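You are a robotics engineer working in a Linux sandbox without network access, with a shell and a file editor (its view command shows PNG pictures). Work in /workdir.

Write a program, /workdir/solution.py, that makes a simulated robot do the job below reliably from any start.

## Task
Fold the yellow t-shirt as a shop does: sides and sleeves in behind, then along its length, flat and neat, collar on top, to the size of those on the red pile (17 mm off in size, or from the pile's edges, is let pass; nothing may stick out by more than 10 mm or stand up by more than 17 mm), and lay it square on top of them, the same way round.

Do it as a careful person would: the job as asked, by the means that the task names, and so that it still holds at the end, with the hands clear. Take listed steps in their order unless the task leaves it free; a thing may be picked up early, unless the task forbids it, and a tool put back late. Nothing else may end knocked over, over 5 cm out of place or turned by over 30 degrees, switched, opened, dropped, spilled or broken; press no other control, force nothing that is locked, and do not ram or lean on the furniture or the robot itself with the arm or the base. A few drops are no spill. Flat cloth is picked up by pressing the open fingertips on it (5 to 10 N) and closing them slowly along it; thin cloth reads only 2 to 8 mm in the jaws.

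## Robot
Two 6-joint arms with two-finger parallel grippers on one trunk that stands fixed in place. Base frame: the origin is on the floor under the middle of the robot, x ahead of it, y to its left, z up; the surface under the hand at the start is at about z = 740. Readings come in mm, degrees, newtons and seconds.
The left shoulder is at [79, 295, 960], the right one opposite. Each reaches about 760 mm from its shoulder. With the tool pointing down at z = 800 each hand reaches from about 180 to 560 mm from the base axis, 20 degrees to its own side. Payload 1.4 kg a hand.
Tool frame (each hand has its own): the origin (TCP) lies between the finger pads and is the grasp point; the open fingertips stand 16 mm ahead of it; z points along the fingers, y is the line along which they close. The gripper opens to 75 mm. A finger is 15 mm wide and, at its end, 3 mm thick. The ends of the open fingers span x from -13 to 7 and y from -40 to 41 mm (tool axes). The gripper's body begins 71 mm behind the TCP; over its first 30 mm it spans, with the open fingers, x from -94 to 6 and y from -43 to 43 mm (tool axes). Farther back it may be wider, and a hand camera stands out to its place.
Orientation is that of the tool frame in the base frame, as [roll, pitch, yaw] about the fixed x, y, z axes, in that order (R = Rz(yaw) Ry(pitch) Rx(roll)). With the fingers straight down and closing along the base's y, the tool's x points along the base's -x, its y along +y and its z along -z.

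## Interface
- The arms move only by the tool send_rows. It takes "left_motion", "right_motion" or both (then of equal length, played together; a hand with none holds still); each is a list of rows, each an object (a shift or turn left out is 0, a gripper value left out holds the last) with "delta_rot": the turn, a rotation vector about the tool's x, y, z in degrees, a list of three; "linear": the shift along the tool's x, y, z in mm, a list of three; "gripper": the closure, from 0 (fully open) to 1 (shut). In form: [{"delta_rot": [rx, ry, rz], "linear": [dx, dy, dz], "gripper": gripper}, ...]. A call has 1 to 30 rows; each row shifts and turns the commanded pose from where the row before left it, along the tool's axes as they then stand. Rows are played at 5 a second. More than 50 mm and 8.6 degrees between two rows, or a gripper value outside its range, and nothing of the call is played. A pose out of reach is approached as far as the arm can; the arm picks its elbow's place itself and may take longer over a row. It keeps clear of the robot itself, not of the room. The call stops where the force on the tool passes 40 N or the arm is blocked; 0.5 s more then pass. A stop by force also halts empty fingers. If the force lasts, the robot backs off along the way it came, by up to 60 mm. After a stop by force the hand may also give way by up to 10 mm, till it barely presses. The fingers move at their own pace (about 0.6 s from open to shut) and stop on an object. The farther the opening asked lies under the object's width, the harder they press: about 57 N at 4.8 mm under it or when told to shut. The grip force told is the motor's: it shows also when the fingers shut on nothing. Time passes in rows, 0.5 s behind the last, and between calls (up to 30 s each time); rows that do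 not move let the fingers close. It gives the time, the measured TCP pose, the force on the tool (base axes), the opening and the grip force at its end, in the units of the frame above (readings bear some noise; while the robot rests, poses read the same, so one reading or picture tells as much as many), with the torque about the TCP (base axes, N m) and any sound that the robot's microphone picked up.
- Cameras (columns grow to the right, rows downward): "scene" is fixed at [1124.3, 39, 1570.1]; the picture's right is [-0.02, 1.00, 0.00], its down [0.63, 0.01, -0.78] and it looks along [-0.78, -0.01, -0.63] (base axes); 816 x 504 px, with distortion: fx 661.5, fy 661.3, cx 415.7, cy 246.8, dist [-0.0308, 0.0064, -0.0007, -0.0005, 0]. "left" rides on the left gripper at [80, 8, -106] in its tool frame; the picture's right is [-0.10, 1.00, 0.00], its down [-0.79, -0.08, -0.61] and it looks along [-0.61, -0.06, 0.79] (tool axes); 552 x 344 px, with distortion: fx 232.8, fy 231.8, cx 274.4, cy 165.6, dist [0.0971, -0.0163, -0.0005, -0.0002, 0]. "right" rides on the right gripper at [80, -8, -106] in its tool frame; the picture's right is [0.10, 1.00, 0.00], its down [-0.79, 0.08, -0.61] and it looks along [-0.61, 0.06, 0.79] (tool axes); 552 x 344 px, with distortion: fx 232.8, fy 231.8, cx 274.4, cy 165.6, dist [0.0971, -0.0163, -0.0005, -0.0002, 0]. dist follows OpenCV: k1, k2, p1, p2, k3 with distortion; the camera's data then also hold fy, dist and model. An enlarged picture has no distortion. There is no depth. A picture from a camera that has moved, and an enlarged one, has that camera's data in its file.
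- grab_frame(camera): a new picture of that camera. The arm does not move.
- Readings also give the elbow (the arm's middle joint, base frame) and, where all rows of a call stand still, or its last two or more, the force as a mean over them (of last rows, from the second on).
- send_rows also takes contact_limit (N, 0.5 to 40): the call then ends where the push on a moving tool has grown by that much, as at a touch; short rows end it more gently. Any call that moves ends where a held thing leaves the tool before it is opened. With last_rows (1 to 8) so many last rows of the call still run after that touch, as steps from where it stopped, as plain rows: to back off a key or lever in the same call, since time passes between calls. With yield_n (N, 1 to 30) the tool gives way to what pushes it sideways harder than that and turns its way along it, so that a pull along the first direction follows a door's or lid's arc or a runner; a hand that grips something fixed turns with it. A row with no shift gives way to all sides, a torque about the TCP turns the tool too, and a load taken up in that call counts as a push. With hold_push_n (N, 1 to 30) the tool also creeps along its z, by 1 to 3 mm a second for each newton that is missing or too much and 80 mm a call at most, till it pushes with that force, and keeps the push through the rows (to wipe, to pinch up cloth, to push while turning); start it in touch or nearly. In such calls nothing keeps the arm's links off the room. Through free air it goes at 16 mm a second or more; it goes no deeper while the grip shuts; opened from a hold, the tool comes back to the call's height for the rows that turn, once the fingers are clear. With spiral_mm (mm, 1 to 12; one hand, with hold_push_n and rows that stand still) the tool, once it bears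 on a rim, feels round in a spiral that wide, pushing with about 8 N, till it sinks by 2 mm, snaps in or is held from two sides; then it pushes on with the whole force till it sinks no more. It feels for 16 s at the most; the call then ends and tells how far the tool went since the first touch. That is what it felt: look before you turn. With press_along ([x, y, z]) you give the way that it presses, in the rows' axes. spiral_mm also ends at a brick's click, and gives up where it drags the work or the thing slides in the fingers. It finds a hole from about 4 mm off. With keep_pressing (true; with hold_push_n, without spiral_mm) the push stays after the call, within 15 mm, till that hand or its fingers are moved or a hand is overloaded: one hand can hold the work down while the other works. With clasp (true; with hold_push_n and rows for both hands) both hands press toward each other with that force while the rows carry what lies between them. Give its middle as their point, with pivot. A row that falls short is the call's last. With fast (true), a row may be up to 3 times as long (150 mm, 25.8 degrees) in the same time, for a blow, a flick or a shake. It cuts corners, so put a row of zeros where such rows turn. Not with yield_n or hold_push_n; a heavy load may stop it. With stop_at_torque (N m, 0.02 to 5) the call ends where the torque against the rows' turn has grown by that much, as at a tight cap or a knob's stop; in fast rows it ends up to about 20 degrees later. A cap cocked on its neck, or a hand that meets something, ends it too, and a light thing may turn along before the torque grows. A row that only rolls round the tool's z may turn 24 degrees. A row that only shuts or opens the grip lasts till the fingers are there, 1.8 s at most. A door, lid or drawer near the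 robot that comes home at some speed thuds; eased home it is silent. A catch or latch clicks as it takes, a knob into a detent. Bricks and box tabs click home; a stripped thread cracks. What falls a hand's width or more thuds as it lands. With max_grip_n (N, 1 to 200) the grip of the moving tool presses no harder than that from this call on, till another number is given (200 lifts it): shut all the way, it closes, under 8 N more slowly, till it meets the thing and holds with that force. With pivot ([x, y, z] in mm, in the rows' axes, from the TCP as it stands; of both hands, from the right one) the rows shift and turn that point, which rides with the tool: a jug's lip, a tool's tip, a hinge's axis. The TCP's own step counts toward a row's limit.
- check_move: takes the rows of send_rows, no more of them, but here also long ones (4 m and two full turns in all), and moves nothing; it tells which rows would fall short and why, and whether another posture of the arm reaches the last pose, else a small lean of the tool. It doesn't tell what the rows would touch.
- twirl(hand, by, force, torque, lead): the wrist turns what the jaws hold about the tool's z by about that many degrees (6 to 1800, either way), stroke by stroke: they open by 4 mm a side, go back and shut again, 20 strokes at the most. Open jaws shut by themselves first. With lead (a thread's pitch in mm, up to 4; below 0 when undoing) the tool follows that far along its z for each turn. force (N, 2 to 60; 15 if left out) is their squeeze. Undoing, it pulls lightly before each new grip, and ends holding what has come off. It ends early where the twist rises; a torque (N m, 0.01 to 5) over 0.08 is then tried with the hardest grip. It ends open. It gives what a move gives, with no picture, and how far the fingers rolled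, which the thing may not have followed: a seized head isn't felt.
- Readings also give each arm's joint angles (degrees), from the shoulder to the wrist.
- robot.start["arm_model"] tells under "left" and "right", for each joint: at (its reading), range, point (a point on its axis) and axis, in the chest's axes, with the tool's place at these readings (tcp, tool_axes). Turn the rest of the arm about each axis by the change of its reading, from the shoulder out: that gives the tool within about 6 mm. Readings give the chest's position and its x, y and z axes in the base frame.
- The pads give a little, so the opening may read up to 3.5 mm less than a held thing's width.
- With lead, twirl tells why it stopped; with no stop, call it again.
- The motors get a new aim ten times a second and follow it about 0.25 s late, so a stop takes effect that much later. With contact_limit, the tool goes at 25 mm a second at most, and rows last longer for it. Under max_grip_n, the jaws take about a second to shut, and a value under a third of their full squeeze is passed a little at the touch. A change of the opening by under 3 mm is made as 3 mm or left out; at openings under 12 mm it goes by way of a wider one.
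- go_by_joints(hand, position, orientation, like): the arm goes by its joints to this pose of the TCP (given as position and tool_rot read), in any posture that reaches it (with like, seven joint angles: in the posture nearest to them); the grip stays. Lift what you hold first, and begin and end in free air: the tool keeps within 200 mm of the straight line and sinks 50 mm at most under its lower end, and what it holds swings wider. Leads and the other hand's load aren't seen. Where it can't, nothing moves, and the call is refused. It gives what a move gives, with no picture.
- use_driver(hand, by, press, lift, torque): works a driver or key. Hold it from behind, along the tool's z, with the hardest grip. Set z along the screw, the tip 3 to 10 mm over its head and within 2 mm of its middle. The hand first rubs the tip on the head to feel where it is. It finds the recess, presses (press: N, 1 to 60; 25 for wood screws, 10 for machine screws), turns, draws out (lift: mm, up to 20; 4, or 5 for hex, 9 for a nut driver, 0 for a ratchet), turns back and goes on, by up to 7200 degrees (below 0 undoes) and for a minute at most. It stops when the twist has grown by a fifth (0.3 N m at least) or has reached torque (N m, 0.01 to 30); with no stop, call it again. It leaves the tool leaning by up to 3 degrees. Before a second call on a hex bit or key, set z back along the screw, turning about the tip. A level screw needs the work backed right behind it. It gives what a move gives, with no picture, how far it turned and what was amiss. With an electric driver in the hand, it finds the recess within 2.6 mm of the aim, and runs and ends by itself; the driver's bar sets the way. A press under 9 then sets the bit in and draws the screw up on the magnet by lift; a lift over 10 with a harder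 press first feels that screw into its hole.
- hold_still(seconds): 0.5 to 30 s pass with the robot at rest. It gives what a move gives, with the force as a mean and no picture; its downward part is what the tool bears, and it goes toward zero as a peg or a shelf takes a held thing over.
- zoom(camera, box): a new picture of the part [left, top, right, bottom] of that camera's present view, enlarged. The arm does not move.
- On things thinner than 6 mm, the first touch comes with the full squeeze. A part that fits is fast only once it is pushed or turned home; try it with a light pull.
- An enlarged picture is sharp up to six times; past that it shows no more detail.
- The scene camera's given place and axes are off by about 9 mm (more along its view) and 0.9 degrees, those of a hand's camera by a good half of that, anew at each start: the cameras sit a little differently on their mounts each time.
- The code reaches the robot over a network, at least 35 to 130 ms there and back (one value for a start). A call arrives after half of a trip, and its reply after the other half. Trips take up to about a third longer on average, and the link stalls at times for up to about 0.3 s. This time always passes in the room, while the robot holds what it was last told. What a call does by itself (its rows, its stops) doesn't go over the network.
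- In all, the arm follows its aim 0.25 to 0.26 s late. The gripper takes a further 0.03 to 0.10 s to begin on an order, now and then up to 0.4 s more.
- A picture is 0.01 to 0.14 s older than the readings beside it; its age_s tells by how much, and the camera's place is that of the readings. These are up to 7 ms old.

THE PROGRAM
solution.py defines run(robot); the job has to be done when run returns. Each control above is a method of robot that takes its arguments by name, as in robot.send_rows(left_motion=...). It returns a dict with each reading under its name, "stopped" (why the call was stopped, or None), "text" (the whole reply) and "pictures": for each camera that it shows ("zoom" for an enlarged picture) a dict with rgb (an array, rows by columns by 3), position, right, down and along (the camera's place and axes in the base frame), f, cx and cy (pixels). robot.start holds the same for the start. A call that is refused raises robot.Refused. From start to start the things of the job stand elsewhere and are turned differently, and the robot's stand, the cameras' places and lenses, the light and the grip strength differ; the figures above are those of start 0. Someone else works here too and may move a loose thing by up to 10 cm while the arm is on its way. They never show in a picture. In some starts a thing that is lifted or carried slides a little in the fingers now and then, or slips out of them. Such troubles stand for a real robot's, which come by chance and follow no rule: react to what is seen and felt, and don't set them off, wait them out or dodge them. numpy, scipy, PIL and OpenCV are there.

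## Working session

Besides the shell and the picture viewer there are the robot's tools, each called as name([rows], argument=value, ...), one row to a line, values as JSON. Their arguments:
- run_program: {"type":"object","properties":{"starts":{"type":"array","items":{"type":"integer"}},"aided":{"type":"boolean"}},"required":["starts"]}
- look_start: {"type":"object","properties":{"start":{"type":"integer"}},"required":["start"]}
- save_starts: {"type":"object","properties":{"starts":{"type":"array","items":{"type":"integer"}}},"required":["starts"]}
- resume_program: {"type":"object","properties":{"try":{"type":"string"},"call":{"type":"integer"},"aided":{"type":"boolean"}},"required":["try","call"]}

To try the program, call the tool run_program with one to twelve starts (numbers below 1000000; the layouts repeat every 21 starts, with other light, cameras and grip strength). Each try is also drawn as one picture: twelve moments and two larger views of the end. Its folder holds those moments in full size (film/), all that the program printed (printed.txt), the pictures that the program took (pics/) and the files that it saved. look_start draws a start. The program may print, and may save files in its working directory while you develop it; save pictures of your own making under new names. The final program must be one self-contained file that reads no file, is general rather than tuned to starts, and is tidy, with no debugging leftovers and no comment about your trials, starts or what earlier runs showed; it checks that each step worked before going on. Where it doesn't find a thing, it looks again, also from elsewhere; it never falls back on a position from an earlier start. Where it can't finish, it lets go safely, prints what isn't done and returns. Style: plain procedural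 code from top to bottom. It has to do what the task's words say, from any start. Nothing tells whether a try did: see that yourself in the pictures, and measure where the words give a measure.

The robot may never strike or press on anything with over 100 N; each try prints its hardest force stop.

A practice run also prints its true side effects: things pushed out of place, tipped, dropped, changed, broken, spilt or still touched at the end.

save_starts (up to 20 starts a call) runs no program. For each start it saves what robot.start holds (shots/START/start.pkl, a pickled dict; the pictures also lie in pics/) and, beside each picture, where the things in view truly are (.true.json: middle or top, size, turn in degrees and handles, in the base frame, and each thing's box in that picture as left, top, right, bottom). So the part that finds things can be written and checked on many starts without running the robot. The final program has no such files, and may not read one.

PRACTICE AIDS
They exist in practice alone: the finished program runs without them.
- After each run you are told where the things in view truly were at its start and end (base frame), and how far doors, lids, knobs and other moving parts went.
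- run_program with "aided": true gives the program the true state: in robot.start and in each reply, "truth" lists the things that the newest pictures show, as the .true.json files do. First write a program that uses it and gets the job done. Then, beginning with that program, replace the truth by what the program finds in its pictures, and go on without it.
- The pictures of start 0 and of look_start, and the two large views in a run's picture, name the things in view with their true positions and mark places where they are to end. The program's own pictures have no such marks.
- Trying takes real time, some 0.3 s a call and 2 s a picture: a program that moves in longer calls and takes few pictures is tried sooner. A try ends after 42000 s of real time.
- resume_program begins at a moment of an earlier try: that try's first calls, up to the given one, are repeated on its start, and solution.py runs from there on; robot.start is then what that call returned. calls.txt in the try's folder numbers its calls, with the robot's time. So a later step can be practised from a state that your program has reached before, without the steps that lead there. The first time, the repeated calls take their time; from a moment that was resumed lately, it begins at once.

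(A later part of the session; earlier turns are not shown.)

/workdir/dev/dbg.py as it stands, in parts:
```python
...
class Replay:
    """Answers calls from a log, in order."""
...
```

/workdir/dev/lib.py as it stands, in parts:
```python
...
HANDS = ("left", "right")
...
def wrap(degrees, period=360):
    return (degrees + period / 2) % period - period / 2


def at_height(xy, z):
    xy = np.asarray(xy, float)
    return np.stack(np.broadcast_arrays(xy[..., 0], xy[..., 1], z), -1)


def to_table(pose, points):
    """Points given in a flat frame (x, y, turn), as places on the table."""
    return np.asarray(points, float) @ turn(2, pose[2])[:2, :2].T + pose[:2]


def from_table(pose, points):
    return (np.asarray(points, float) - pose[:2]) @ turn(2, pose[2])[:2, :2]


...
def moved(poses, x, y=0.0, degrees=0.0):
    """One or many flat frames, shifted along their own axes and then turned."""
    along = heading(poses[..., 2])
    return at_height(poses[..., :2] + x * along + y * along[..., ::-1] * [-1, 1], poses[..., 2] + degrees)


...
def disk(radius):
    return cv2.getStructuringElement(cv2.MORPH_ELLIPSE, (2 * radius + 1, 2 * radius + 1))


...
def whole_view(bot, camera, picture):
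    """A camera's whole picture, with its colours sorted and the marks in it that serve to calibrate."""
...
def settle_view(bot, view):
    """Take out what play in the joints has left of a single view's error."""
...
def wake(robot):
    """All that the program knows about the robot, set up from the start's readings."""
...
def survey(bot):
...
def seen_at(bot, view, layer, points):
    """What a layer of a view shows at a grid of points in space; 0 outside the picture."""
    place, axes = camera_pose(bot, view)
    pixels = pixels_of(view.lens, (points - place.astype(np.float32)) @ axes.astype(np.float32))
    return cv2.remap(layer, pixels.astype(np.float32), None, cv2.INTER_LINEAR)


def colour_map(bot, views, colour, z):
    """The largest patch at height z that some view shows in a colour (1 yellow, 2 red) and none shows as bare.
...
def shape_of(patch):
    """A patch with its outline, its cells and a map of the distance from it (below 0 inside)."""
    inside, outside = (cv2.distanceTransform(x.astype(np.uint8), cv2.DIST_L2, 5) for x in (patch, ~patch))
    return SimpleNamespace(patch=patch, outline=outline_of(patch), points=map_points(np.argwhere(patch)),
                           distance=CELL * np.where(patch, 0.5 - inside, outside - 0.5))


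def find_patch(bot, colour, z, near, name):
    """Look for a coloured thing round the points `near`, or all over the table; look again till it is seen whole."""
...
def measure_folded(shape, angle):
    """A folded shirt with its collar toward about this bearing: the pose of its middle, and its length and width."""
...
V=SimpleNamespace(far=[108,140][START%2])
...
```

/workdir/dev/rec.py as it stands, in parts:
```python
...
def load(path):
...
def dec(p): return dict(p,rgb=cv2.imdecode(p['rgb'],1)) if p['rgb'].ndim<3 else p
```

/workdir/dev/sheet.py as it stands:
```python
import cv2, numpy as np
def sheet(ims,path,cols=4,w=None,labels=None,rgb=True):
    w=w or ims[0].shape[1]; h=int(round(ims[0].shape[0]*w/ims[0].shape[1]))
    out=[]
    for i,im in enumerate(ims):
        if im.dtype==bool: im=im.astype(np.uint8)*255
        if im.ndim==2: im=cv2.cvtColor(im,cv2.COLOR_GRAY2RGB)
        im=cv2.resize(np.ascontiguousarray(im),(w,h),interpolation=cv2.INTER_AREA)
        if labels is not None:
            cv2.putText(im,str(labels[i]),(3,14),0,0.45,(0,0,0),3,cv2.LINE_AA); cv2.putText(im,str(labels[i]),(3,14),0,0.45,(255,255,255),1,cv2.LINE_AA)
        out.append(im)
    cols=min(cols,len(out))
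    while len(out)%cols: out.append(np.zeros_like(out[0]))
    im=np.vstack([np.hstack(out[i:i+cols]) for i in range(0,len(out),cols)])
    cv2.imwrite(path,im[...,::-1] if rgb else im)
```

View /workdir/view/a.png

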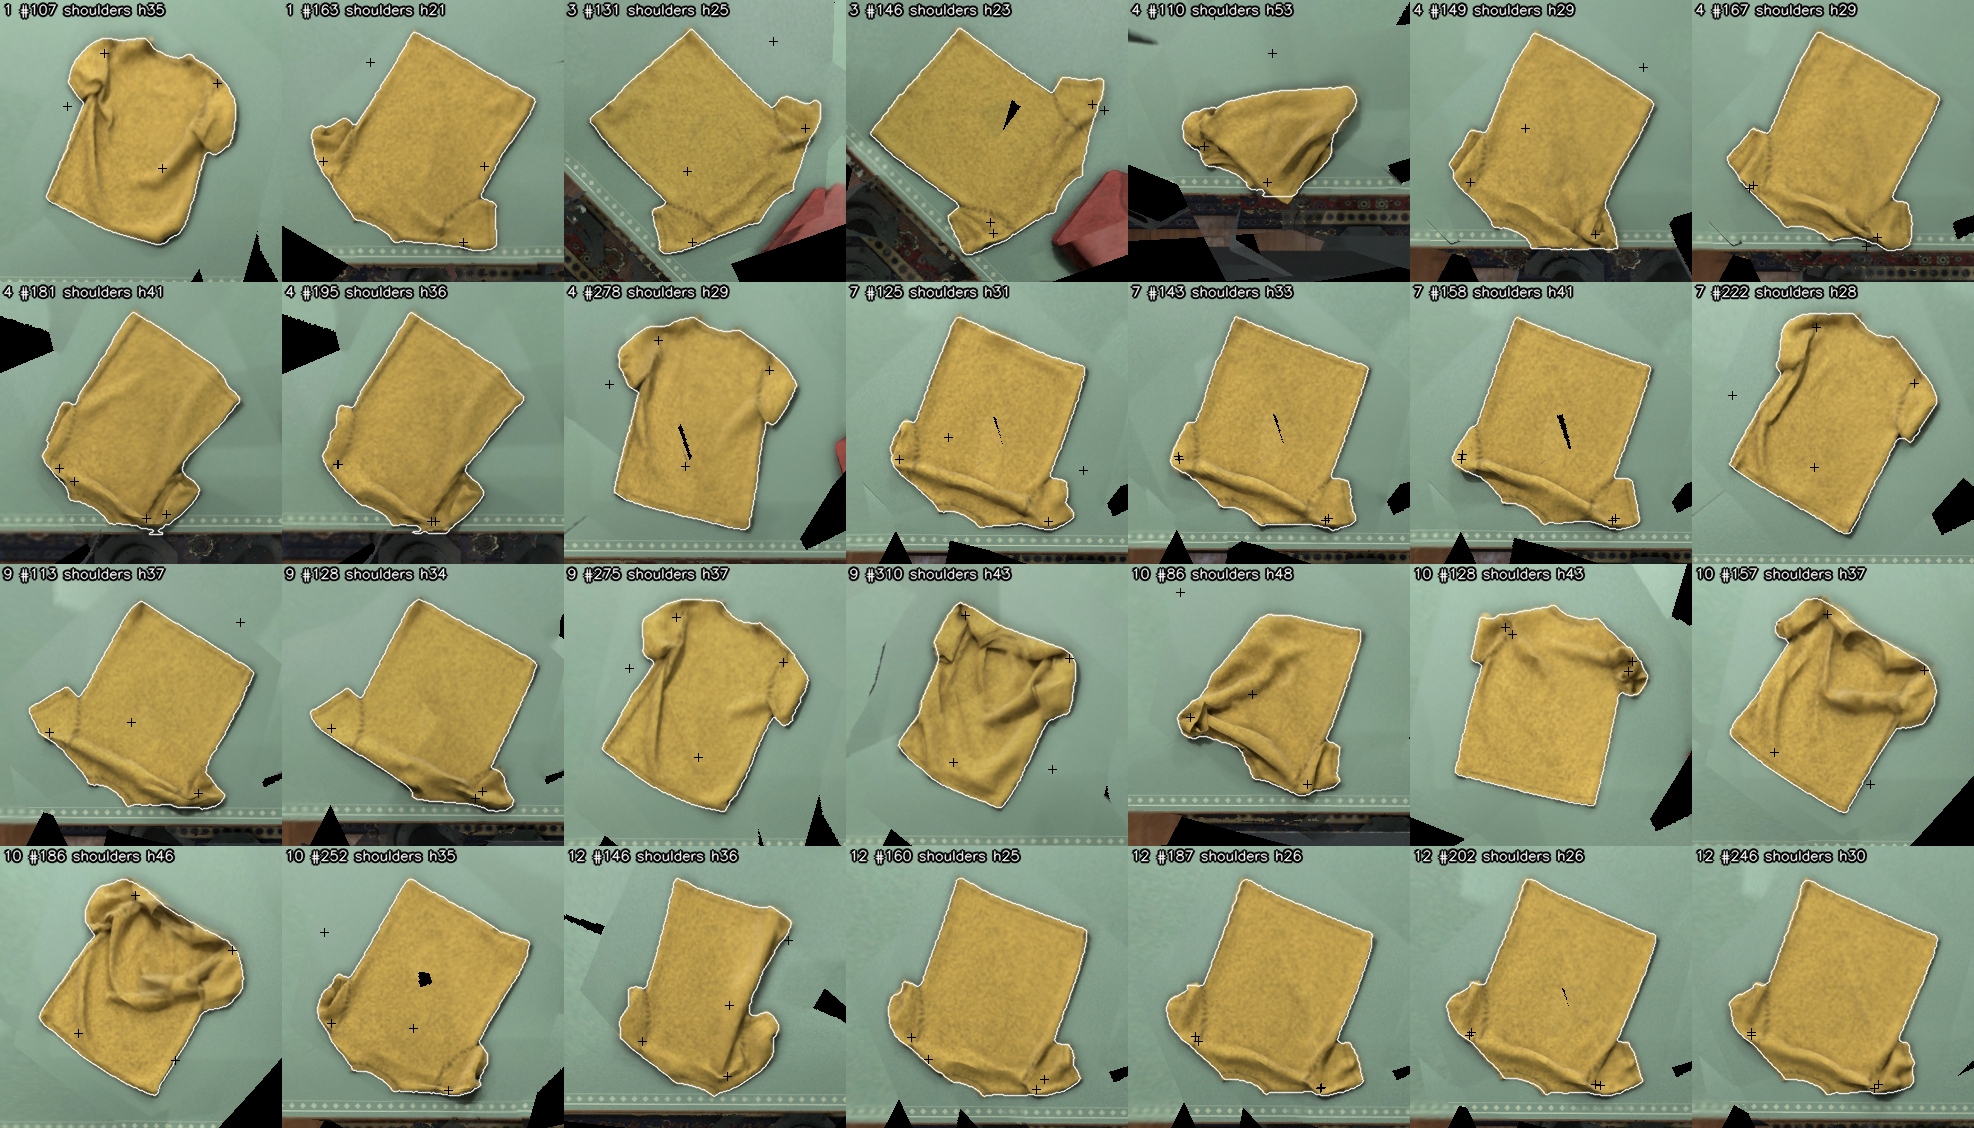

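```bash
cd /workdir/runs; for s in 1 2 3 4 5 6 7 8 9 10 12 15; do echo == $s; grep -E '^(try at|make way|SPOILT|MOVE side|   missed|   lost)' 017_start$s/printed.txt | sed -E 's/jaws.*//; s/ +/ /g' | cut -c1-130; done 2>&1 | head -170
```

```text
== 1
try at [ 271. 278. -210.5] strain 3.6 rough 2.1
MOVE side strain 3.6 cost 0.0 left [250. 28. 743.3]->[360.7 216. 762.4] 
 missed left [ 20.8 -20.1 102.2] w26.2 right [-29.6 8.3 134. ] w25.8 
try at [ 270.1 278.8 -210.4] strain 3.4 rough 2.0
MOVE side strain 3.4 cost 0.0 left [252. 32. 742.2]->[358.3 213.2 762.4] 
try at [ 267.6 270. -210.1] strain 114.0 rough 53.2
make way [ 267.6 270. -210.1] -> [354.6 395.3 90. ] share 1
try at [ 339.4 378.7 -266.1] strain 0.7 rough 4.2
MOVE side strain 0.7 cost 0.0 left [576. 290. 742.8]->[357.3 278.2 762.4] 
try at [ 359.1 158.7 -265.1] strain 21.0 rough 72.1
make way [ 359.1 158.7 -265.1] -> [444.1 218.2 337.5] share 0.45
try at [ 390.4 183.8 -310.3] strain 121.5 rough 93.4
make way [ 390.4 183.8 -310.3] -> [442. 21.1 0. ] share 1
try at [ 443.1 20.2 -358.9] strain 6.6 rough 10.9
== 2
try at [ 281.4 202.4 -200.2] strain 2.9 rough 2.1
MOVE side strain 2.9 cost 0.0 right [296. -40. 741.7]->[368.8 157.9 761.9] 
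try at [ 284. 202.7 -200.8] strain 114.3 rough 55.6
make way [ 284. 202.7 -200.8] -> [396.8 -34.8 232.5] share 1
try at [ 378.6 -21.9 -133.4] strain 1.6 rough 3.6
MOVE side strain 1.6 cost 0.0 right [302. 198. 742.3]->[437.2 67.2 761.9] 
try at [ 532. 133.2 -133.3] strain 119.6 rough 65.4
make way [ 532. 133.2 -133.3] -> [478.1 39.9 180. ] share 1
try at [ 491.5 49.9 -173.7] strain 5.1 rough 4.7
== 3
try at [ 326.2 -389.8 -129. ] strain 1.6 rough 2.5
MOVE side strain 1.6 cost 0.0 right [ 230. -172. 744.3]->[ 377.3 -291.5 762.3] 
try at [ 334. -392.4 -127.6] strain 114.2 rough 54.4
make way [ 334. -392.4 -127.6] -> [ 627.6 -401.5 330. ] share 1
SPOILT the shirt no longer lies flat
try at [ 339.8 -251.7 -165.2] strain 114.8 rough 33.4
make way [ 339.8 -251.7 -165.2] -> [ 408.6 -369.4 232.5] share 1
try at [ 382.4 -361.9 -135.1] strain 1.1 rough 2.4
MOVE side strain 1.1 cost 0.0 right [ 308. -124. 740.3]->[ 454.9 -271.2 762.3] 
 missed right [ 1.5 3.3 -0.3] w1.9 left [-3.6 -2.1 -2.7] w0.0 
try at [ 387.9 -362.4 -132.8] strain 1.7 rough 2.1
MOVE side strain 1.7 cost 0.0 right [ 312. -130. 740.3]->[ 453.8 -261.2 762.3] 
try at [ 389.6 -360.6 -132.3] strain 114.7 rough 73.2
make way [ 389.6 -360.6 -132.3] -> [ 539.8 -457.1 307.5] share 1
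SPOILT the shirt no longer lies flat
== 4
try at [766. 54.4 -13.8] strain 1.4 rough 2.2
MOVE side strain 1.4 cost 0.0 right [614. -80. 744.2]->[637.8 16.8 762.2] 
try at [765.4 53.4 -12.6] strain 11.4 rough 66.4
make way [765.4 53.4 -12.6] -> [680. 323.7 67.5] share 1
try at [692. 318.3 64.6] strain 0.4 rough 4.4
MOVE side strain 0.4 cost 0.0 left [446. 294. 741.4]->[621.8 209.7 762.2] 
 missed left [-1.5 0.7 3. ] w26.2 right [ 0. -2.6 0.9] w25.8 stopped in row 5 (right hand): the force on the tool passed its limit
try at [692.7 317.3 64.4] strain 0.4 rough 4.4
MOVE side strain 0.4 cost 0.0 left [452. 296. 741.4]->[619.4 215.6 762.2] 
== 5
try at [746.9 50. -13.2] strain 1.4 rough 1.8
MOVE side strain 1.4 cost 0.0 right [562. -78. 742.6]->[584.8 19.1 762.2] 
try at [742.5 42.5 -13.4] strain 7.1 rough 65.6
make way [742.5 42.5 -13.4] -> [702.6 283.7 52.5] share 1
try at [725. 264.3 46.1] strain 0.6 rough 4.6
MOVE side strain 0.6 cost 0.0 left [470. 336. 741.4]->[637.5 191.7 762.2] 
try at [566.7 102.1 46.2] strain 144.2 rough 95.4
make way [566.7 102.1 46.2] -> [493.4 -41.5 187.5] share 1
try at [491.9 -24.5 177.1] strain 5.6 rough 6.0
== 6
 lost left [ 0.8 -1.1 6. ] w0.0 
try at [ 312.1 258. -211.5] strain 1.3 rough 2.3
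MOVE side strain 1.3 cost 0.0 left [298. 14. 739.9]->[400.9 181.8 761.9] 
try at [ 315.3 260.1 -211.7] strain 114.1 rough 60.9
make way [ 315.3 260.1 -211.7] -> [434. -34.1 232.5] share 1
try at [ 420. -28. -133.4] strain 0.5 rough 3.6
MOVE side strain 0.5 cost 0.0 right [358. 198. 743.2]->[474.5 77. 761.9] 
try at [ 575.9 127. -134. ] strain 117.6 rough 75.6
make way [ 575.9 127. -134. ] -> [516.2 -0.1 180. ] share 1
try at [ 526.8 -0.9 -177.1] strain 2.6 rough 5.4
== 7
 missed right [-1.9 5.2 1.4] w36.1 left [2. 0.4 8.3] w35.6 stopped in row 5 (right hand): the force on the tool passed its limit a
try at [736.3 4.7 -28.7] strain 1.6 rough 1.7
MOVE side strain 1.6 cost 0.0 right [554. -88. 742.7]->[603.9 3.1 762.3] 
try at [736. 4.5 -27.6] strain 114.3 rough 62.3
make way [736. 4.5 -27.6] -> [350.7 -84.6 255. ] share 1
try at [ 345.4 -92.9 -105.9] strain 1.4 rough 4.5
MOVE side strain 1.4 cost 0.0 right [606. 6. 744.8]->[410. 43.7 762.3] 
try at [ 408. 121.1 -101.7] strain 17.5 rough 48.4
make way [ 408. 121.1 -101.7] -> [495.4 -61.4 187.5] share 1
try at [ 496.8 -45.6 -167.4] strain 5.2 rough 4.8
 missed right [4.4 2.1 0.2] w0.0 left [-0.5 5.7 -1.7] w3.9 
try at [ 493.2 -44.9 -166.1] strain 5.3 rough 4.9
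SPOILT the shirt is not folded to its size
== 8
try at [785.9 84.7 -10.7] strain 0.9 rough 2.2
MOVE side strain 0.9 cost 0.0 right [602. -66. 743.3]->[626.1 61.9 762. ] 
try at [785.1 85.7 -9.7] strain 114.3 rough 68.3
make way [785.1 85.7 -9.7] -> [760.9 285.2 45. ] share 1
try at [778.4 270.1 40.3] strain 0.7 rough 4.9
MOVE side strain 0.7 cost 0.0 left [530. 344. 741.2]->[662.1 197.9 762. ] 
try at [604.2 126.6 41.5] strain 139.4 rough 104.4
make way [604.2 126.6 41.5] -> [475.2 80. 180. ] share 1
try at [478.4 82.5 174.6] strain 6.4 rough 6.2
 lost right [0.9 1.6 5.4] w0.0 
== 9
try at [ 319.6 122.7 -188.3] strain 118.0 rough 17.4
make way [ 319.6 122.7 -188.3] -> [346.7 217.5 142.5] share 1
try at [ 345.9 210.3 -214.6] strain 1.7 rough 1.8
MOVE side strain 1.7 cost 0.0 left [348. -20. 741.7]->[429.1 97.7 762.5] 
try at [ 350.6 206.1 -215. ] strain 114.1 rough 57.5
make way [ 350.6 206.1 -215. ] -> [ 288.2 -135.4 202.5] share 1
SPOILT the shirt no longer lies flat
== 10
try at [ 284.3 255.2 -209.6] strain 1.7 rough 1.8
MOVE side strain 1.7 cost 0.0 left [296. 34. 740.2]->[364.7 155.1 762.2] 
try at [ 282.7 251.4 -209.3] strain 113.9 rough 52.3
make way [ 282.7 251.4 -209.3] -> [268.5 -95.7 202.5] share 1
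try at [ 261.2 -70.3 -161.7] strain 1.6 rough 2.3
MOVE side strain 1.6 cost 0.0 right [324. 132. 741.5]->[347.9 30.5 762.2] 
try at [ 465.4 -1.8 -163.3] strain 2.8 rough 2.7
== 12
 missed right [-1.1 3.2 -4.1] w0.0 left [ 0.1 5.2 -0.3] w3.1 
 missed right [-3. 3. -4.4] w0.4 left [-2.1 6.3 -1.1] w2.7 
 missed left [0.4 0.5 3. ] w35.7 stopped in row 5 (left hand): the force on the tool passed its limit at 40 N (the readings are fr
try at [ 276.3 217.5 -202.7] strain 6.9 rough 2.0
MOVE side strain 6.9 cost 0.0 left [296. -40. 741.9]->[383.1 168.4 762.1] 
 missed left [3.3 0.1 0.8] w1.7 right [-12.7 -36.5 -7. ] w0.0 
SPOILT the shirt no longer lies flat
try at [ 272.8 215.3 -202.8] strain 2.7 rough 1.9
MOVE side strain 2.7 cost 0.0 left [296. -22. 740.1]->[367.9 148.9 762.1] 
try at [ 273. 200.5 -200.4] strain 114.1 rough 50.9
make way [ 273. 200.5 -200.4] -> [ 309.5 -167.5 210. ] share 1
try at [ 296.8 -148.1 -152.2] strain 1.1 rough 2.2
MOVE side strain 1.1 cost 0.0 right [314. 92. 740.1]->[368.9 -44.8 762.1] 
try at [ 486.2 -39.2 -157. ] strain 4.3 rough 4.4
== 15
try at [ 289.9 206.8 -201.2] strain 4.0 rough 2.9
MOVE side strain 4.0 cost 0.0 left [302. -44. 740.1]->[383.4 165.7 762.1] 
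try at [ 289.2 208.3 -200.8] strain 115.9 rough 65.9
make way [ 289.2 208.3 -200.8] -> [409.9 -59.6 225. ] share 1
SPOILT the shirt no longer lies flat
try at [ 295.5 211.3 -202.2] strain 3.7 rough 2.7
MOVE side strain 3.7 cost 0.0 left [314. -40. 741.3]->[396. 161.5 762.1] 
try at [ 298.2 208.7 -201.3] strain 115.0 rough 69.9
make way [ 298.2 208.7 -201.3] -> [415.3 -61.2 225. ] share 1
```

```bash
cd /workdir/runs; grep -B6 -A3 '^   missed' 017_start12/printed.txt | cut -c1-330 | head -60; grep -v '^  #' 017_start10/printed.txt | grep -A16 'MOVE side' | tail -22 | cut -c1-200
```

```text
flat? [ 470.4  -43.  -137.4] gaps body 177 yoke 7
shoulders at -58.36 144.2 [[ -61.2  142.9]
 [ -55.3 -147. ]]
MOVE shoulders strain 1.7 cost 6.3 [340.  180.  157.5] right [ 615.1 -110.9  743. ]->[283.   42.4 755.1] jaws [-138.9  164.9] lean [25. 20.] left [420.1 103.7 742.5]->[397.  317.6 755.1] jaws [ 51.1 -12.7] lean [20.  0.] 
  #99 send_rows t=130.1 real=12/1732 L [420.4, 101.9, 877.2] F[4.1, -2.0, 1.0] w35.9 R [601.7, -100.0, 886.5] F[-2.5, -2.0, 1.4] w35.9 
  #100 send_rows t=132.9 real=55/1786 L [417.0, 105.0, 759.4] F[2.0, 0.8, 7.6] w3.1 R [603.2, -91.8, 761.1] F[0.4, 0.4, 7.1] w0.0 
   missed right [-1.1  3.2 -4.1] w0.0 left [ 0.1  5.2 -0.3] w3.1 
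time_s: 132.9
left_position: [417.0, 105.0, 759.4]
left_tool_rot: [178.1, 19.8, 139.6]
--
flat? [ 473.3  -42.  -135.9] gaps body 178 yoke 6
shoulders at -58.36 144.2 [[ -61.6  140. ]
 [ -55.6 -148.4]]
MOVE shoulders strain 1.8 cost 6.4 [340.  180.  157.5] right [ 617.2 -105.1  744.1]->[283.3  43.  755.1] jaws [-138.   164.9] lean [35. 20.] left [419.6 105.1 743.3]->[396.7 317.  755.1] jaws [ 52.  -12.8] lean [28.  0.] 
  #119 send_rows t=159.8 real=10/1906 L [419.6, 110.4, 883.5] F[6.6, -1.6, -0.9] w35.7 R [599.0, -87.0, 881.0] F[5.9, 4.0, -0.4] w35.7 
  #120 send_rows t=162.6 real=73/1978 L [412.6, 108.9, 759.1] F[0.1, 0.7, 9.4] w2.7 R [599.9, -85.0, 759.4] F[-0.4, 0.5, 7.7] w0.4 
   missed right [-3.   3.  -4.4] w0.4 left [-2.1  6.3 -1.1] w2.7 
time_s: 162.6
left_position: [412.6, 108.9, 759.1]
left_tool_rot: [178.0, 27.3, 140.7]
--
LOOK #160 after shoulders t=45min area 140752 views 5 {'centre': [472.0, 138.0, 744.0], 'top_z': 765.0} 
neck? 1.70 [ 283.1  191.7 -204.5]
one side? 0.64 [290.9 219.2 154.8]
MOVE line strain 0.6 cost 0.0 [560.  440.   67.5] left [308.3 -36.  740.1]->[560.  440.  755.1] jaws [ 54.3 134.5] lean [ 0. 15.] 
  #161 send_rows t=223.5 real=11/2728 L [311.6, -43.8, 882.8] F[0.4, 0.0, 0.9] w35.7 R [218.3, -516.9, 1089.9] F[-0.7, 1.3, -2.7] w35.9 
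  #162 send_rows t=225.0 real=20/2747 L [308.4, -44.2, 762.0] F[1.8, -2.8, 0.9] w35.7 R [219.2, -516.5, 1090.1] F[0.4, -0.6, 0.4] w35.9 stopped in row 5 (left hand): the force on the tool passed its limit at 40 N (the readings are from after the stop); the commanded pose is now the measured one
   missed left [0.4 0.5 3. ] w35.7 stopped in row 5 (left hand): the force on the tool passed its limit at 40 N (the readings are from after the stop); the commanded pose is now the measured one
time_s: 225.0
left_position: [308.4, -44.2, 762.0]
left_tool_rot: [180.0, 1.0, 143.1]
--
flat? [ 276.3  217.5 -202.7] gaps body 15 yoke 15
sleeves [array([-118.3,  246.3]), array([-116. , -217.1])] neck [-10.6  13.7]
try at [ 276.3  217.5 -202.7] strain 6.9 rough 2.0
MOVE side strain 6.9 cost 0.0  left [296.  -40.  741.9]->[383.1 168.4 762.1] jaws [77.3 81.9] lean [15.  0.] right [604.  -70.  744.6]->[627.  -14.9 762.1] jaws [ 177.3 -170. ] lean [40. 30.] 
  #206 send_rows t=298.8 real=7/3554 L [310.5, -59.2, 879.1] F[5.3, -6.1, 0.4] w26.2 R [622.0, -174.0, 899.1] F[-5.6, 0.7, -1.5] w25.6 
  #207 send_rows t=301.9 real=79/3633 L [302.1, -47.4, 760.1] F[-0.8, 2.5, 7.3] w1.7 R [592.1, -108.0, 765.0] F[7.0, -4.1, 9.8] w0.0 
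   missed left [3.3 0.1 0.8] w1.7 right [-12.7 -36.5  -7. ] w0.0 
time_s: 301.9
left_position: [302.1, -47.4, 760.1]
left_tool_rot: [-179.7, -13.7, 165.7]
   edge pts 1 200 -380:11(42) -300:11(39) -220:7(45) -140:4(40) -60:2(34)
   after release [12.9  1.3]
flat? [ 282.7  251.4 -209.3] gaps body 4 yoke 4
edge 1 at collar 88 hem 103 rough 4.0
--
MOVE side strain 1.6 cost 0.0  right [324.  132.  741.5]->[347.9  30.5 762.2] jaws [113.2 110.1] lean [10. 15.] left [612.  194.  743.5]->[637.   87.9 762.2] jaws [93.2 96.2] lean [28. 30.] 
   got right [-2.4 -3.8 -3.3] w3.0 left [-5.9 -0.4 -2.4] w3.0 
   laid right [-0.3  4.8  5.6] w2.8 left [-4.2  1.7  3.9] w1.5 
   edge pts -1 20 -380:28(10) -140:23(3) -60:21(7)
   edge pts 1 39 -380:-13(17) -300:-6(11) -220:-3(10) -140:-3(1)
   beyond [29.  20.2] opposite [-14.2   7.4]
   trim {'right': array([  8.6, -36.6,   0. ]), 'left': array([  9.2, -38.9,   0. ])} {'right': array([3.2, 3.7, 5.6]), 'left': array([1.3, 3.6, 3.9])}
   edge pts -1 21 -380:9(7) -140:19(7) -60:21(7)
   edge pts 1 36 -380:43(10) -300:-4(6) -220:-4(10) -140:-1(10)
   beyond [ 8.2 22.9] opposite [-4.3 -1.1]
   trim {'right': array([  7.7, -32.7,   0. ]), 'left': array([  3.1, -13.2,   0. ])} {'right': array([  9.6, -35.9,  -1.3]), 'left': array([ 14.1, -39.7,   8.1])}
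   edge pts -1 22 -380:-2(6) -140:-2(9) -60:12(7)
   edge pts 1 25 -220:-4(9) -140:-2(10) -60:-0(6)
   beyond [-3.2 10. ] opposite [-9.2  1.4]
   trimmed {'right': array([ 16.9, -68.2,  -0.9]), 'left': array([ 26. , -53.1,  24.9])}
LOOK #311 after side t=118min area 75656 views 5 {'centre': [456.0, -3.0, 749.0], 'top_z': 777.0} 
   edge pts -1 135 -380:17(37) -300:10(31) -220:6(23) -140:-3(23) -60:9(21)
```

```bash
cd /workdir/dev; ./py show2.py 017 side,slide 3 9 15 2 6 12 cols=7 res=2.2 size=620; cd ../runs; for s in 3 9 15 2 6; do grep -v '^  #' 017_start$s/printed.txt | grep -A5 'MOVE slide' | grep -E 'MOVE|flat' | sed -E 's/jaws [^]]*] lean [^]]*]//g; s/ +/ /g' | cut -c1-200; done
```

```text
MOVE slide strain 3.8 cost 0.0 [ 627.6 -401.5 -30. ] left [ 582.9 -110.8 748.8]->[ 315.4 -192.3 747. ] right [ 399.6 -348.3 744.9]->[ 575.2 -342.3 746.1] 
flat? [ 603.6 -439.9 -39.1] gaps body 63 yoke 63
SPOILT the shirt no longer lies flat
MOVE slide strain 0.9 cost 0.0 [ 408.6 -369.4 -127.5] left [ 507.5 -103.9 748.1]->[ 451.1 -149.9 748.1] right [ 499. -364.8 745.2]->[ 603.7 -361.6 746.7] 
flat? [ 382.4 -361.9 -135.1] gaps body 10 yoke 10
MOVE slide strain 2.6 cost 0.0 [ 539.8 -457.1 -52.5] left [623.3 -66.2 749. ]->[ 291.7 -174.8 746.1] right [ 529.2 -318.5 745.2]->[ 523.2 -312.3 745.2] 
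flat? [ 528. -456.8 -55.1] gaps body 51 yoke 51
SPOILT the shirt no longer lies flat
MOVE slide strain 0.7 cost 0.0 [ 346.7 217.5 -217.5] left [433. 207.1 745.4]->[486.9 236. 745.4] right [577.2 -16.1 747.7]->[504. -29.2 746.6] 
flat? [ 345.9 210.3 -214.6] gaps body 12 yoke 12
MOVE side strain 1.7 cost 0.0 left [348. -20. 741.7]->[429.1 97.7 762.5] right [ 608. -144. 743.8]->[646.6 -88. 762.5] 
MOVE slide strain 1.0 cost 0.0 [ 288.2 -135.4 -157.5] left [524.7 236.9 745.7]->[355.9 28. 745.1] right [582.1 13.7 748.5]->[575. -43.6 748. ] 
flat? [ 280.8 -112. -161.5] gaps body 68 yoke 68
SPOILT the shirt no longer lies flat
MOVE slide strain 2.2 cost 0.0 [ 409.9 -59.6 -135. ] left [427.1 289.6 744.7]->[392.2 99.5 744.1] right [467.2 113.8 748.1]->[569. 64.1 748.3] 
flat? [ 362.3 -32.4 -148.9] gaps body 40 yoke 40
SPOILT the shirt no longer lies flat
MOVE slide strain 1.5 cost 0.0 [ 415.3 -61.2 -135. ] left [469.2 303. 745. ]->[397.7 133.3 744.4] right [452.1 121.8 748.1]->[556.8 44.9 748.1] 
MOVE slide strain 1.5 cost 0.0 [ 396.8 -34.8 -127.5] left [430.8 307.4 744.5]->[338.7 135.9 744.2] right [462.1 108.3 747.7]->[538.4 108.7 748.2] 
flat? [ 378.6 -21.9 -133.4] gaps body 6 yoke 6
MOVE slide strain 1.0 cost 0.0 [ 478.1 39.9 -180. ] left [599.6 241.3 746.3]->[603.1 64.9 747.4] right [447.3 6.9 745.1]->[328.1 14.9 743.9] 
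MOVE length strain 5.1 cost 0.0 right [326. -46. 741.1]->[689.3 -5.6 767.9] left [300. 106. 743.9]->[681.3 148.4 767.9] 
MOVE slide strain 2.2 cost 0.0 [ 434. -34.1 -127.5] left [500.5 322. 744.8]->[391. 156.4 744.2] right [429.8 160. 747.9]->[545.1 69.7 748.1] 
flat? [ 420. -28. -133.4] gaps body 5 yoke 5
MOVE slide strain 1.2 cost 0.0 [ 516.2 -0.1 -180. ] left [627.3 216.3 746.8]->[616.2 24.9 747.9] right [489.7 1.7 745.7]->[366.2 -25.1 744.5] 
MOVE length strain 2.6 cost 0.0 right [350. -84. 741.1]->[723.1 -65.3 767.9] left [336. 70. 743.9]->[721.6 89.3 767.9] 
```

View /workdir/view/a.png

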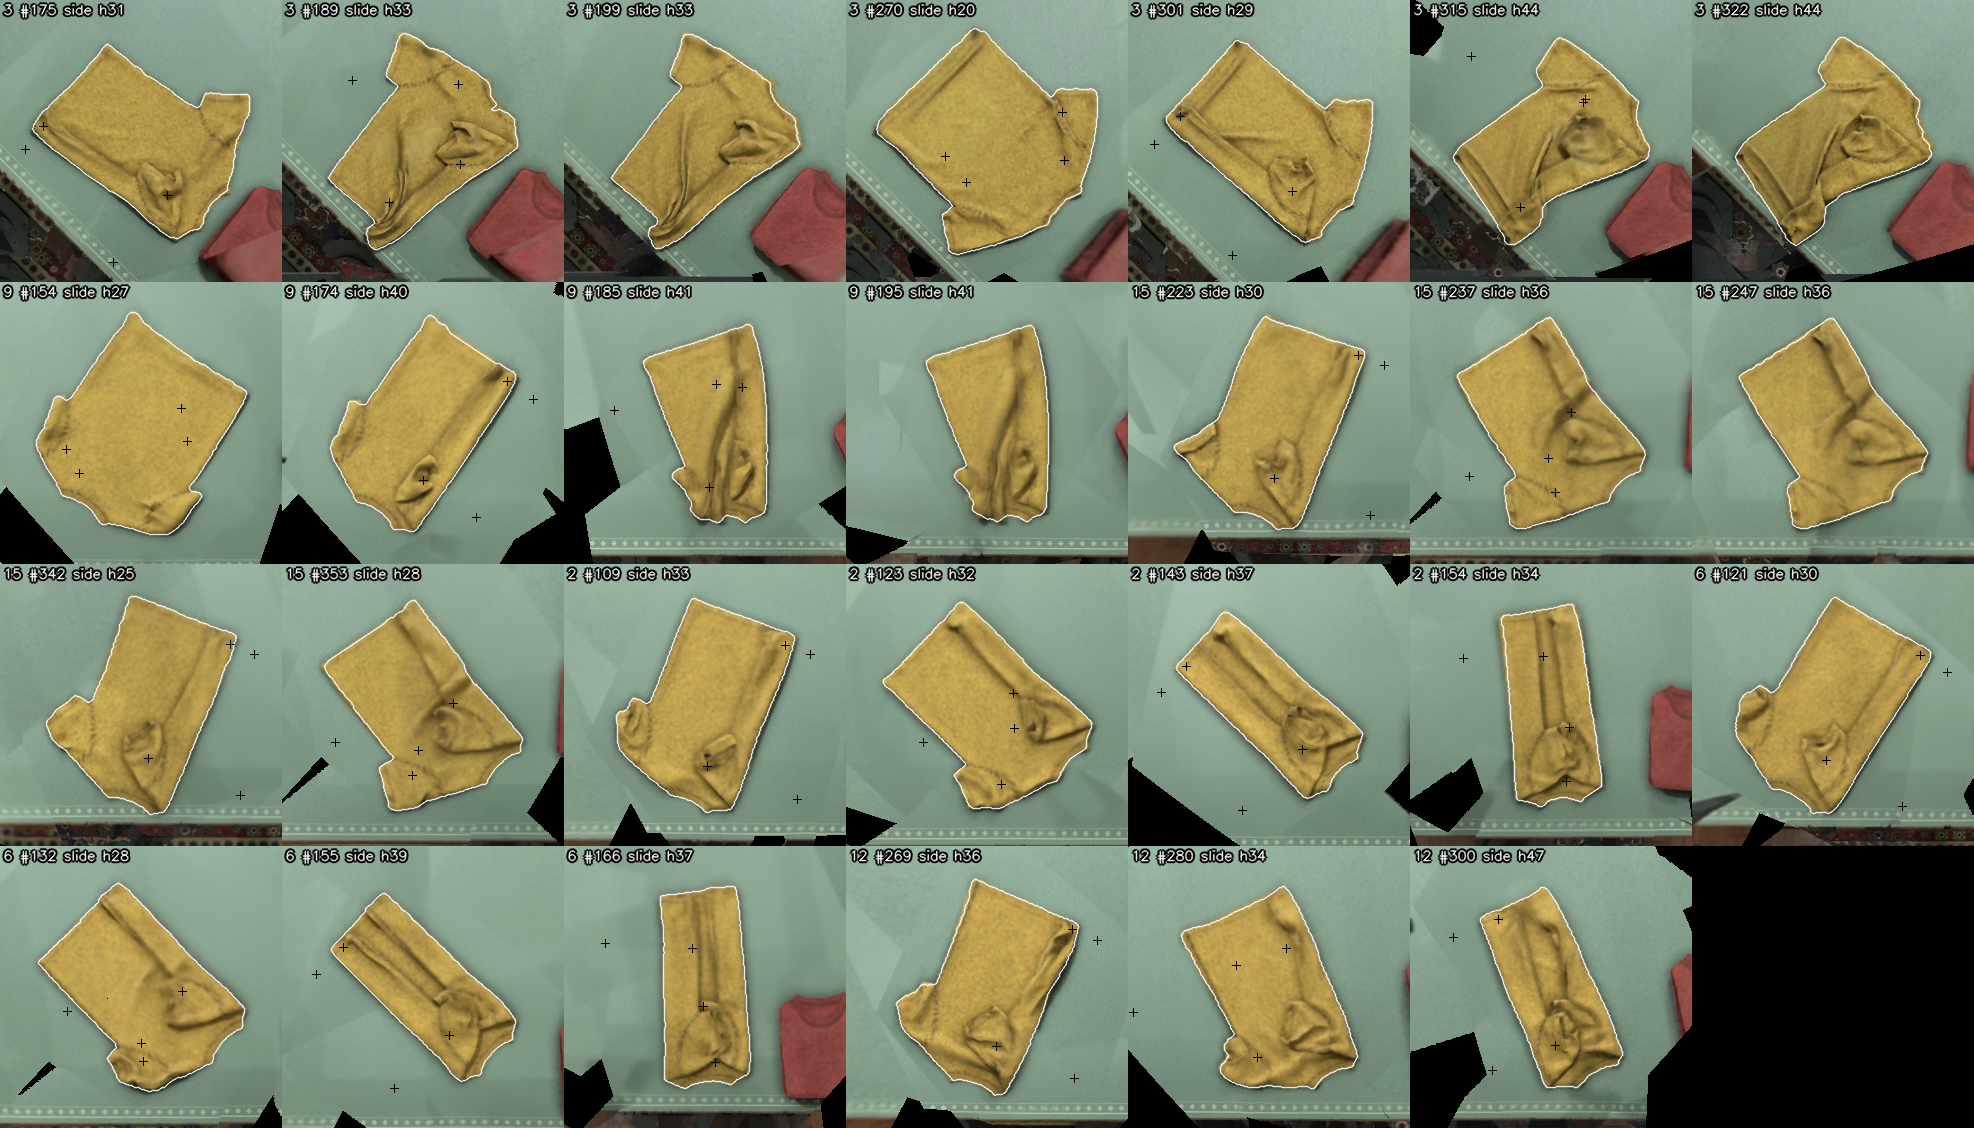

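```bash
cd /workdir/dev; cat > t_pile3.py <<'E'
from dbg import *
import glob,os
def seams_ahead(bot, views, pose):
    grid = at_height(to_table(pose, np.moveaxis(np.mgrid[5:80, -65:66], 0, -1)), bot.table_z + 42).astype(np.float32)
    seams = []
    for view in views:
        red = cv2.erode(seen_at(bot, view, view.masks, grid)[..., 2], disk(12)) > 127
        level = cv2.GaussianBlur(np.log(seen_at(bot, view, view.rgb, grid).sum(-1, dtype=np.float32) + 4), (0, 0), 2)
        seams.append(cv2.morphologyEx(level, cv2.MORPH_BLACKHAT, disk(10))[red])
    return np.mean(np.concatenate(seams) ** 2)**.5
for r in sorted(glob.glob('/workdir/runs/01[67]_*')):
    L=load(r); first=next(e for e in L if e[1]=='note:look'); bot=SimpleNamespace(**first[2]['bot']); bot.reply=None
    red=next((t for e in L if e[3].get('truth') for t in e[3]['truth'] if 'red' in t['name'] and t['centre'][2]>760),None)
    if red is None: continue
    pose=np.r_[red['centre'][:2],red['yaw']+90.]; V=[];scenes=0
    for n,name,k,d in L:
        if n>first[0]: break
        if 'left_position' in d: bot.reply=d
        for c,p in d.get('pictures',{}).items():
            if name=='grab_frame':
                if c=='scene': scenes+=1
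                if c in HANDS and n>30 and scenes<2:
                    v=whole_view(bot,c,dec(p)); settle_view(bot,v); V.append(v)
    s=[seams_ahead(bot,V,moved(pose,-4,0,a)) for a in (0,90,180,270)]
    print(os.path.basename(r),len(V),np.array(s)*1000)
E
./py t_pile3.py; cat t_hull.py; ./py t_hull.py 026_start2 027_start2 028_start2
```

```text
016_start0 8 [32.2 28.6 16.9 19.8]
016_start10 6 [33.3 30.7 22.3 25.7]
016_start12 6 [37.7 33.8 22.7 27.7]
016_start16 6 [36.6 31.1 20.3 25.6]
016_start2 6 [36.8 30.7 19.6 25.6]
016_start20 8 [28.5 26.2 19.4 24.1]
016_start4 6 [32.6 26.  19.6 22.6]
016_start5 6 [27.9 26.7 19.8 20.1]
016_start6 6 [28.5 24.2 15.2 19.2]
016_start7 8 [38.6 37.  22.  25.4]
016_start8 6 [36.7 29.3 17.5 27.6]
016_start9 8 [31.2 27.6 18.1 22.7]
017_start1 6 [27.1 23.5 19.7 22.7]
017_start10 6 [32.4 29.5 20.5 23.8]
017_start12 6 [36.2 31.7 22.2 24.2]
017_start15 6 [33.4 28.7 18.3 19.1]
017_start2 6 [34.9 30.8 19.  23.4]
017_start3 8 [31.3 25.9 20.9 27.8]
017_start4 6 [31.7 27.9 18.8 20.5]
017_start5 8 [28.7 23.6 18.2 22.5]
017_start6 6 [28.7 24.2 15.3 18.5]
017_start7 8 [37.5 33.4 20.9 26.4]
017_start8 6 [37.  29.9 17.6 26.1]
017_start9 6 [30.8 27.8 19.  21.6]
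from dbg import *
ims=[];lab=[]
for r in sys.argv[1:]:
    for name,bot,views,k in looks(r):
        if k['height']<40: continue
        y=[t for t in k.get('truth') or [] if 'yellow' in t['name']]
        if not ims: print(k['truth'])
        c=bot.pile.pose[:2]; V=[v for v in views if v.camera in HANDS]; size,res=320,0.7; P=lambda p:top_px(np.array(p),c,size,res)
        im=top_view(bot,V,c,size,res,bot.pile.top+14).copy(); s=''
        for zs,col in(((12,),(255,255,255)),((1,12,23),(255,0,255))):
            sh=shape_of(np.any([colour_map(bot,views,1,bot.pile.top+z) for z in zs],0)); cv2.polylines(im,[P(sh.outline)],True,col,1,cv2.LINE_AA)
            pose,sz=measure_folded(sh,bot.pile.pose[2]); xy=from_table(bot.pile.pose,sh.outline); s+=f' | {sz} lo {xy.min(0)} hi {xy.max(0)}'
        print(r,name,s,'neck',from_table(bot.pile.pose,y[0]['neck'][:2]),[np.round(camera_pose(bot,v)[0]-np.r_[c,bot.pile.top]).astype(int).tolist() for v in V])
        cv2.polylines(im,[P(to_table(moved(bot.pile.pose,3),corners_of([229,189])))],True,(0,0,255),1,cv2.LINE_AA)
        ims.append(im); lab.append(f"{r} {name} h{y[0]['top_z']-782:.0f}")
sheet(ims,'/workdir/view/a.png',4,labels=lab)
[{'name': 'yellow t-shirt', 'centre': [426.0, -252.0, 795.0], 'corners': [[326.0, -339.0, 788.0], [522.0, -350.0, 782.0], [534.0, -157.0, 784.0], [325.0, -165.0, 797.0]], 'top_z': 820.0, 'own_corners': [[501.0, -237.0, 799.0], [477.0, -287.0, 791.0], [489.0, -247.0, 787.0], [451.0, -176.0, 791.0]], 'lies_open': 0.28, 'neck': [543.0, -251.0, 782.0]}, {'name': 'folded red t-shirt', 'centre': [426.0, -261.0, 771.0], 'size': [189.0, 229.0, 21.0], 'yaw': -92.0, 'tilt': 0, 'foot_top_z': [761.0, 782.0]}, {'name': 'folded red t-shirt', 'centre': [425.0, -260.0, 750.0], 'size': [189.0, 229.0, 21.0], 'yaw': -95.0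, 'tilt': 0, 'foot_top_z': [738.0, 762.0]}]
026_start2 tow  | [221.1 184.4] lo [-101.7  -92.4] hi [121.   99.3] | [232.4 188. ] lo [-104.8  -95.4] hi [129.6 102.6] neck [119.9  10.9] [[-250, 414, 432], [-66, 151, 493], [-250, 414, 432], [27, -93, 512], [-250, 413, 432], [-105, 22, 502]]
027_start2 tow  | [211.2 182.7] lo [ -92.8 -100.3] hi [122.5  94.2] | [222.8 186.7] lo [ -95.8 -100.9] hi [128.6  96.8] neck [124.3  -1. ] [[-247, 413, 433], [-63, 153, 494], [23, 494, 406], [29, -92, 511], [-249, 412, 435], [-13, -86, 360]]
028_start2 tow  | [220.2 186.1] lo [-113.   -93.2] hi [120.6 110.9] | [230.1 191.5] lo [-114.2  -99.1] hi [127. 113.] neck [113.6  21.7] [[-250, 413, 431], [-66, 150, 494], [-250, 413, 431], [27, -92, 513]]
028_start2 pats  | [220.8 185.4] lo [-113.1  -92.6] hi [118.8 110.9] | [231.5 192.6] lo [-114.5  -97.2] hi [127.6 111.4] neck [113.6  20.7] [[-250, 414, 437], [-65, 153, 491], [-250, 414, 436], [28, -92, 513]]
028_start2 draw  | [222.7 180. ] lo [-116.6  -84.6] hi [113.1 110.3] | [232.  188.3] lo [-118.3  -90.2] hi [120.  110.4] neck [105.7  19.5] [[-246, 412, 434], [-68, 155, 493], [-246, 412, 434], [26, -93, 515]]
```

```bash
cd /workdir/dev; cat > t_pile4.py <<'E'
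from dbg import *
import glob,os,lib,io,contextlib
from multiprocessing import Pool
def one(r):
    R=Replay(os.path.basename(r)); bot=wake(R); survey(bot)
    seen=find_patch(bot,2,bot.table_z+33,None,'red')
    red=next((t for e in R.L if e[3].get('truth') for t in e[3]['truth'] if 'red' in t['name'] and t['centre'][2]>760),None)
    true=np.r_[red['centre'][:2],red['yaw']+90.]; out=[]
    for zs in ((33,),(22,33,44),(27,35,43),(30,40)):
        sh=shape_of(np.any([colour_map(bot,seen.views,2,bot.table_z+z) for z in zs],0)); pose,size=measure_folded(sh,true[2])
        out.append(np.r_[from_table(true,pose[:2]),wrap(pose[2]-true[2]),size])
    def seams_ahead(bot, views, pose):
        grid = at_height(to_table(pose, np.moveaxis(np.mgrid[5:80, -65:66], 0, -1)), bot.table_z + 42).astype(np.float32)
        seams = []
        for view in views:
            red = cv2.erode(seen_at(bot, view, view.masks, grid)[..., 2], disk(12)) > 127
            level = cv2.GaussianBlur(np.log(seen_at(bot, view, view.rgb, grid).sum(-1, dtype=np.float32) + 4), (0, 0), 2)
            seams.append(cv2.morphologyEx(level, cv2.MORPH_BLACKHAT, disk(10))[red])
        return np.mean(np.concatenate(seams) ** 2)**.5
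    return os.path.basename(r),np.array(out),[1000*seams_ahead(bot,seen.views[1:],moved(pose,0,0,a)) for a in(0,180)],len(seen.views),bot.table_z
def safe(r):
    try: return one(r)
    except Exception as e: return None
with Pool(2) as p: res=[x for x in p.map(safe,sorted(glob.glob('/workdir/runs/01[67]_*'))) if x]
for n,o,s,v,z in res: print(n,v,'%.1f'%z,np.array(s),*o)
A=np.array([o for _,o,*_ in res]); print(A.mean(0)); print(A.std(0))
E
./py t_pile4.py
```

```text
016_start0 5 739.8 [30.9 18.3] [  0.7   4.3   0.2 217.8 184.8] [  0.7   1.6  -0.2 225.2 191.9] [  1.    2.5  -0.1 223.4 189.9] [  1.1   3.3   0.  219.4 187.2]
016_start10 5 740.2 [33.2 22.1] [ -4.5   3.8   0.7 217.2 183.2] [ -3.2   2.9  -0.  222.3 187.3] [ -4.3   3.    0.4 219.5 186.3] [ -4.4   3.2   0.8 218.2 185.3]
016_start12 5 739.5 [39.3 23.4] [ -3.3   4.4  -1.2 218.2 184.3] [ -2.9   2.9  -1.4 224.7 188.3] [ -3.5   3.2  -1.4 222.1 187.3] [ -3.4   3.4  -1.3 218.9 186.2]
016_start16 5 740.1 [36.8 20.2] [ -4.4  -0.1  -0.2 218.4 181.2] [ -4.    0.5  -1.4 227.5 183.3] [ -4.    0.6  -0.5 223.7 183. ] [ -4.8  -0.2  -0.1 220.4 182.7]
016_start2 5 740.0 [32.1 18.5] [ -3.6   0.5   0.3 217.6 179.3] [ -2.4   2.3   0.3 224.3 183.9] [ -3.    1.    0.2 220.5 181.3] [ -3.2   0.6   0.3 219.9 180.1]
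016_start20 7 740.3 [29.4 19.9] [ -3.    1.7  -0.3 217.4 181.3] [ -3.1   0.   -0.6 222.7 188.7] [ -3.3   0.2  -0.4 219.8 186. ] [ -3.3   0.8  -0.3 218.6 184. ]
016_start4 7 740.5 [30.1 19.7] [ -5.7   3.9  -0.6 221.9 182.4] [ -5.    3.   -1.  225.8 186.3] [ -5.9   3.5  -1.  223.4 185.4] [ -6.    3.7  -1.  223.  183.9]
016_start5 5 740.0 [30.6 20.5] [ -0.6   1.1  -0.3 214.4 179.7] [ -0.4  -0.9  -0.4 221.7 187.2] [ -0.4  -0.5  -0.4 218.2 185.5] [ -0.6   0.1  -0.2 215.9 184. ]
016_start6 5 740.3 [28.7 15.7] [ -2.2   0.7   0.6 215.9 178.2] [ -2.3   1.3  -0.3 222.6 182.5] [ -3.4   1.4   0.1 219.3 181.3] [ -2.8   0.8   0.6 217.5 180.4]
016_start7 5 740.0 [36.5 21.4] [ -9.2   2.5  -0.3 219.8 179. ] [ -8.9   3.   -0.1 227.1 184.6] [-10.3   2.6  -0.2 224.2 183.5] [-10.2   2.2  -0.1 223.  182. ]
016_start8 5 739.7 [35.  15.2] [ -3.3   1.8  -0.1 217.8 177.6] [ -2.5   1.1  -0.4 222.7 187.3] [ -3.    1.2  -0.1 219.3 183.6] [ -3.6   1.9  -0.3 218.3 180.5]
016_start9 7 740.4 [29.  18.2] [ -6.    4.3  -0.3 220.  182.9] [ -5.    3.7  -0.8 225.8 185.5] [ -4.5   3.9  -0.7 225.2 185.1] [ -5.2   3.8  -0.7 222.5 184.8]
017_start1 5 739.8 [29.1 19.5] [ -8.2   2.4  -1.  225.  181.5] [ -8.6   2.1  -0.8 231.3 185.2] [ -9.3   2.4  -0.7 229.  184. ] [ -8.7   2.3  -0.8 226.7 182.6]
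017_start10 5 740.3 [32.3 21.2] [ -3.2   3.9  -0.1 217.  181.7] [ -2.1   3.4  -0.3 221.3 186.1] [ -2.7   3.5   0.  219.4 185.7] [ -3.6   3.4   0.4 216.8 184.1]
017_start12 5 739.9 [33.6 20.7] [ -6.2   4.9  -0.9 216.4 184.2] [ -4.    4.4  -1.8 223.4 187.6] [ -4.7   4.7  -1.7 221.1 186.9] [ -5.1   4.7  -1.5 219.1 185.9]
017_start15 5 740.0 [32.2 18.1] [ -7.4   2.5  -1.9 219.8 180.5] [ -6.7   1.4  -2.3 226.6 185.7] [ -7.3   1.7  -2.3 223.8 183.5] [ -7.4   1.6  -2.4 222.3 182.3]
017_start2 5 740.0 [30.9 18.3] [ -4.    2.2   0.4 218.8 179.7] [ -2.5   3.3  -0.3 223.4 182.8] [ -3.6   3.2   0.3 220.9 181.9] [ -3.8   2.7   0.2 219.  181. ]
017_start3 7 740.4 [29.4 20.1] [ -5.1   2.9   1.2 217.8 177.5] [ -4.7   4.    0.8 224.4 182.9] [ -6.1   3.    1.3 223.3 181. ] [ -6.3   2.4   1.1 221.  179.6]
017_start4 7 740.4 [31.4 19. ] [ -3.8   4.6  -0.2 219.2 182.4] [ -4.4   2.7  -0.9 224.7 186.8] [ -5.3   3.5  -0.8 222.5 186.6] [ -4.6   3.7  -0.6 220.5 184.9]
017_start5 7 740.0 [32.1 19. ] [ -1.8   0.1  -0.9 215.1 177.5] [ -1.4  -1.8  -0.  221.  188.1] [ -2.   -0.8  -0.2 219.1 184.7] [ -1.8   0.1  -0.5 217.2 180.4]
017_start6 5 739.9 [29.2 15.8] [ -2.1   1.6   0.3 217.2 178.3] [ -2.2   2.1  -0.4 221.7 182.7] [ -3.    1.8  -0.2 219.4 181.4] [ -2.3   1.5   0.2 219.2 180.2]
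017_start7 7 740.2 [34.6 20.5] [ -9.1   3.2   0.3 220.8 180.7] [ -8.6   3.2  -0.3 229.8 184. ] [ -9.4   3.2  -0.2 227.9 183.5] [ -9.4   2.9   0.1 225.1 182.7]
017_start8 5 739.9 [35.7 17.5] [ -3.3   2.6  -0.2 215.7 177.6] [ -1.5   1.3  -0.3 224.  185.8] [ -2.8   2.2  -0.1 219.1 181.5] [ -3.4   2.6  -0.4 216.5 179.1]
017_start9 5 740.1 [29.3 18.9] [ -5.    5.1  -0.5 217.3 186.2] [ -4.1   4.8  -0.7 224.5 189. ] [ -4.3   5.   -0.7 220.3 188.6] [ -4.6   4.5  -0.9 219.2 187.8]
[[ -4.3   2.7  -0.2 218.2 180.9]
 [ -3.8   2.2  -0.6 224.5 186. ]
 [ -4.4   2.3  -0.4 221.8 184.5]
 [ -4.5   2.3  -0.3 219.9 183. ]]
[[2.4 1.5 0.7 2.3 2.5]
 [2.4 1.6 0.7 2.5 2.3]
 [2.6 1.5 0.7 2.8 2.4]
 [2.6 1.4 0.8 2.6 2.4]]
```

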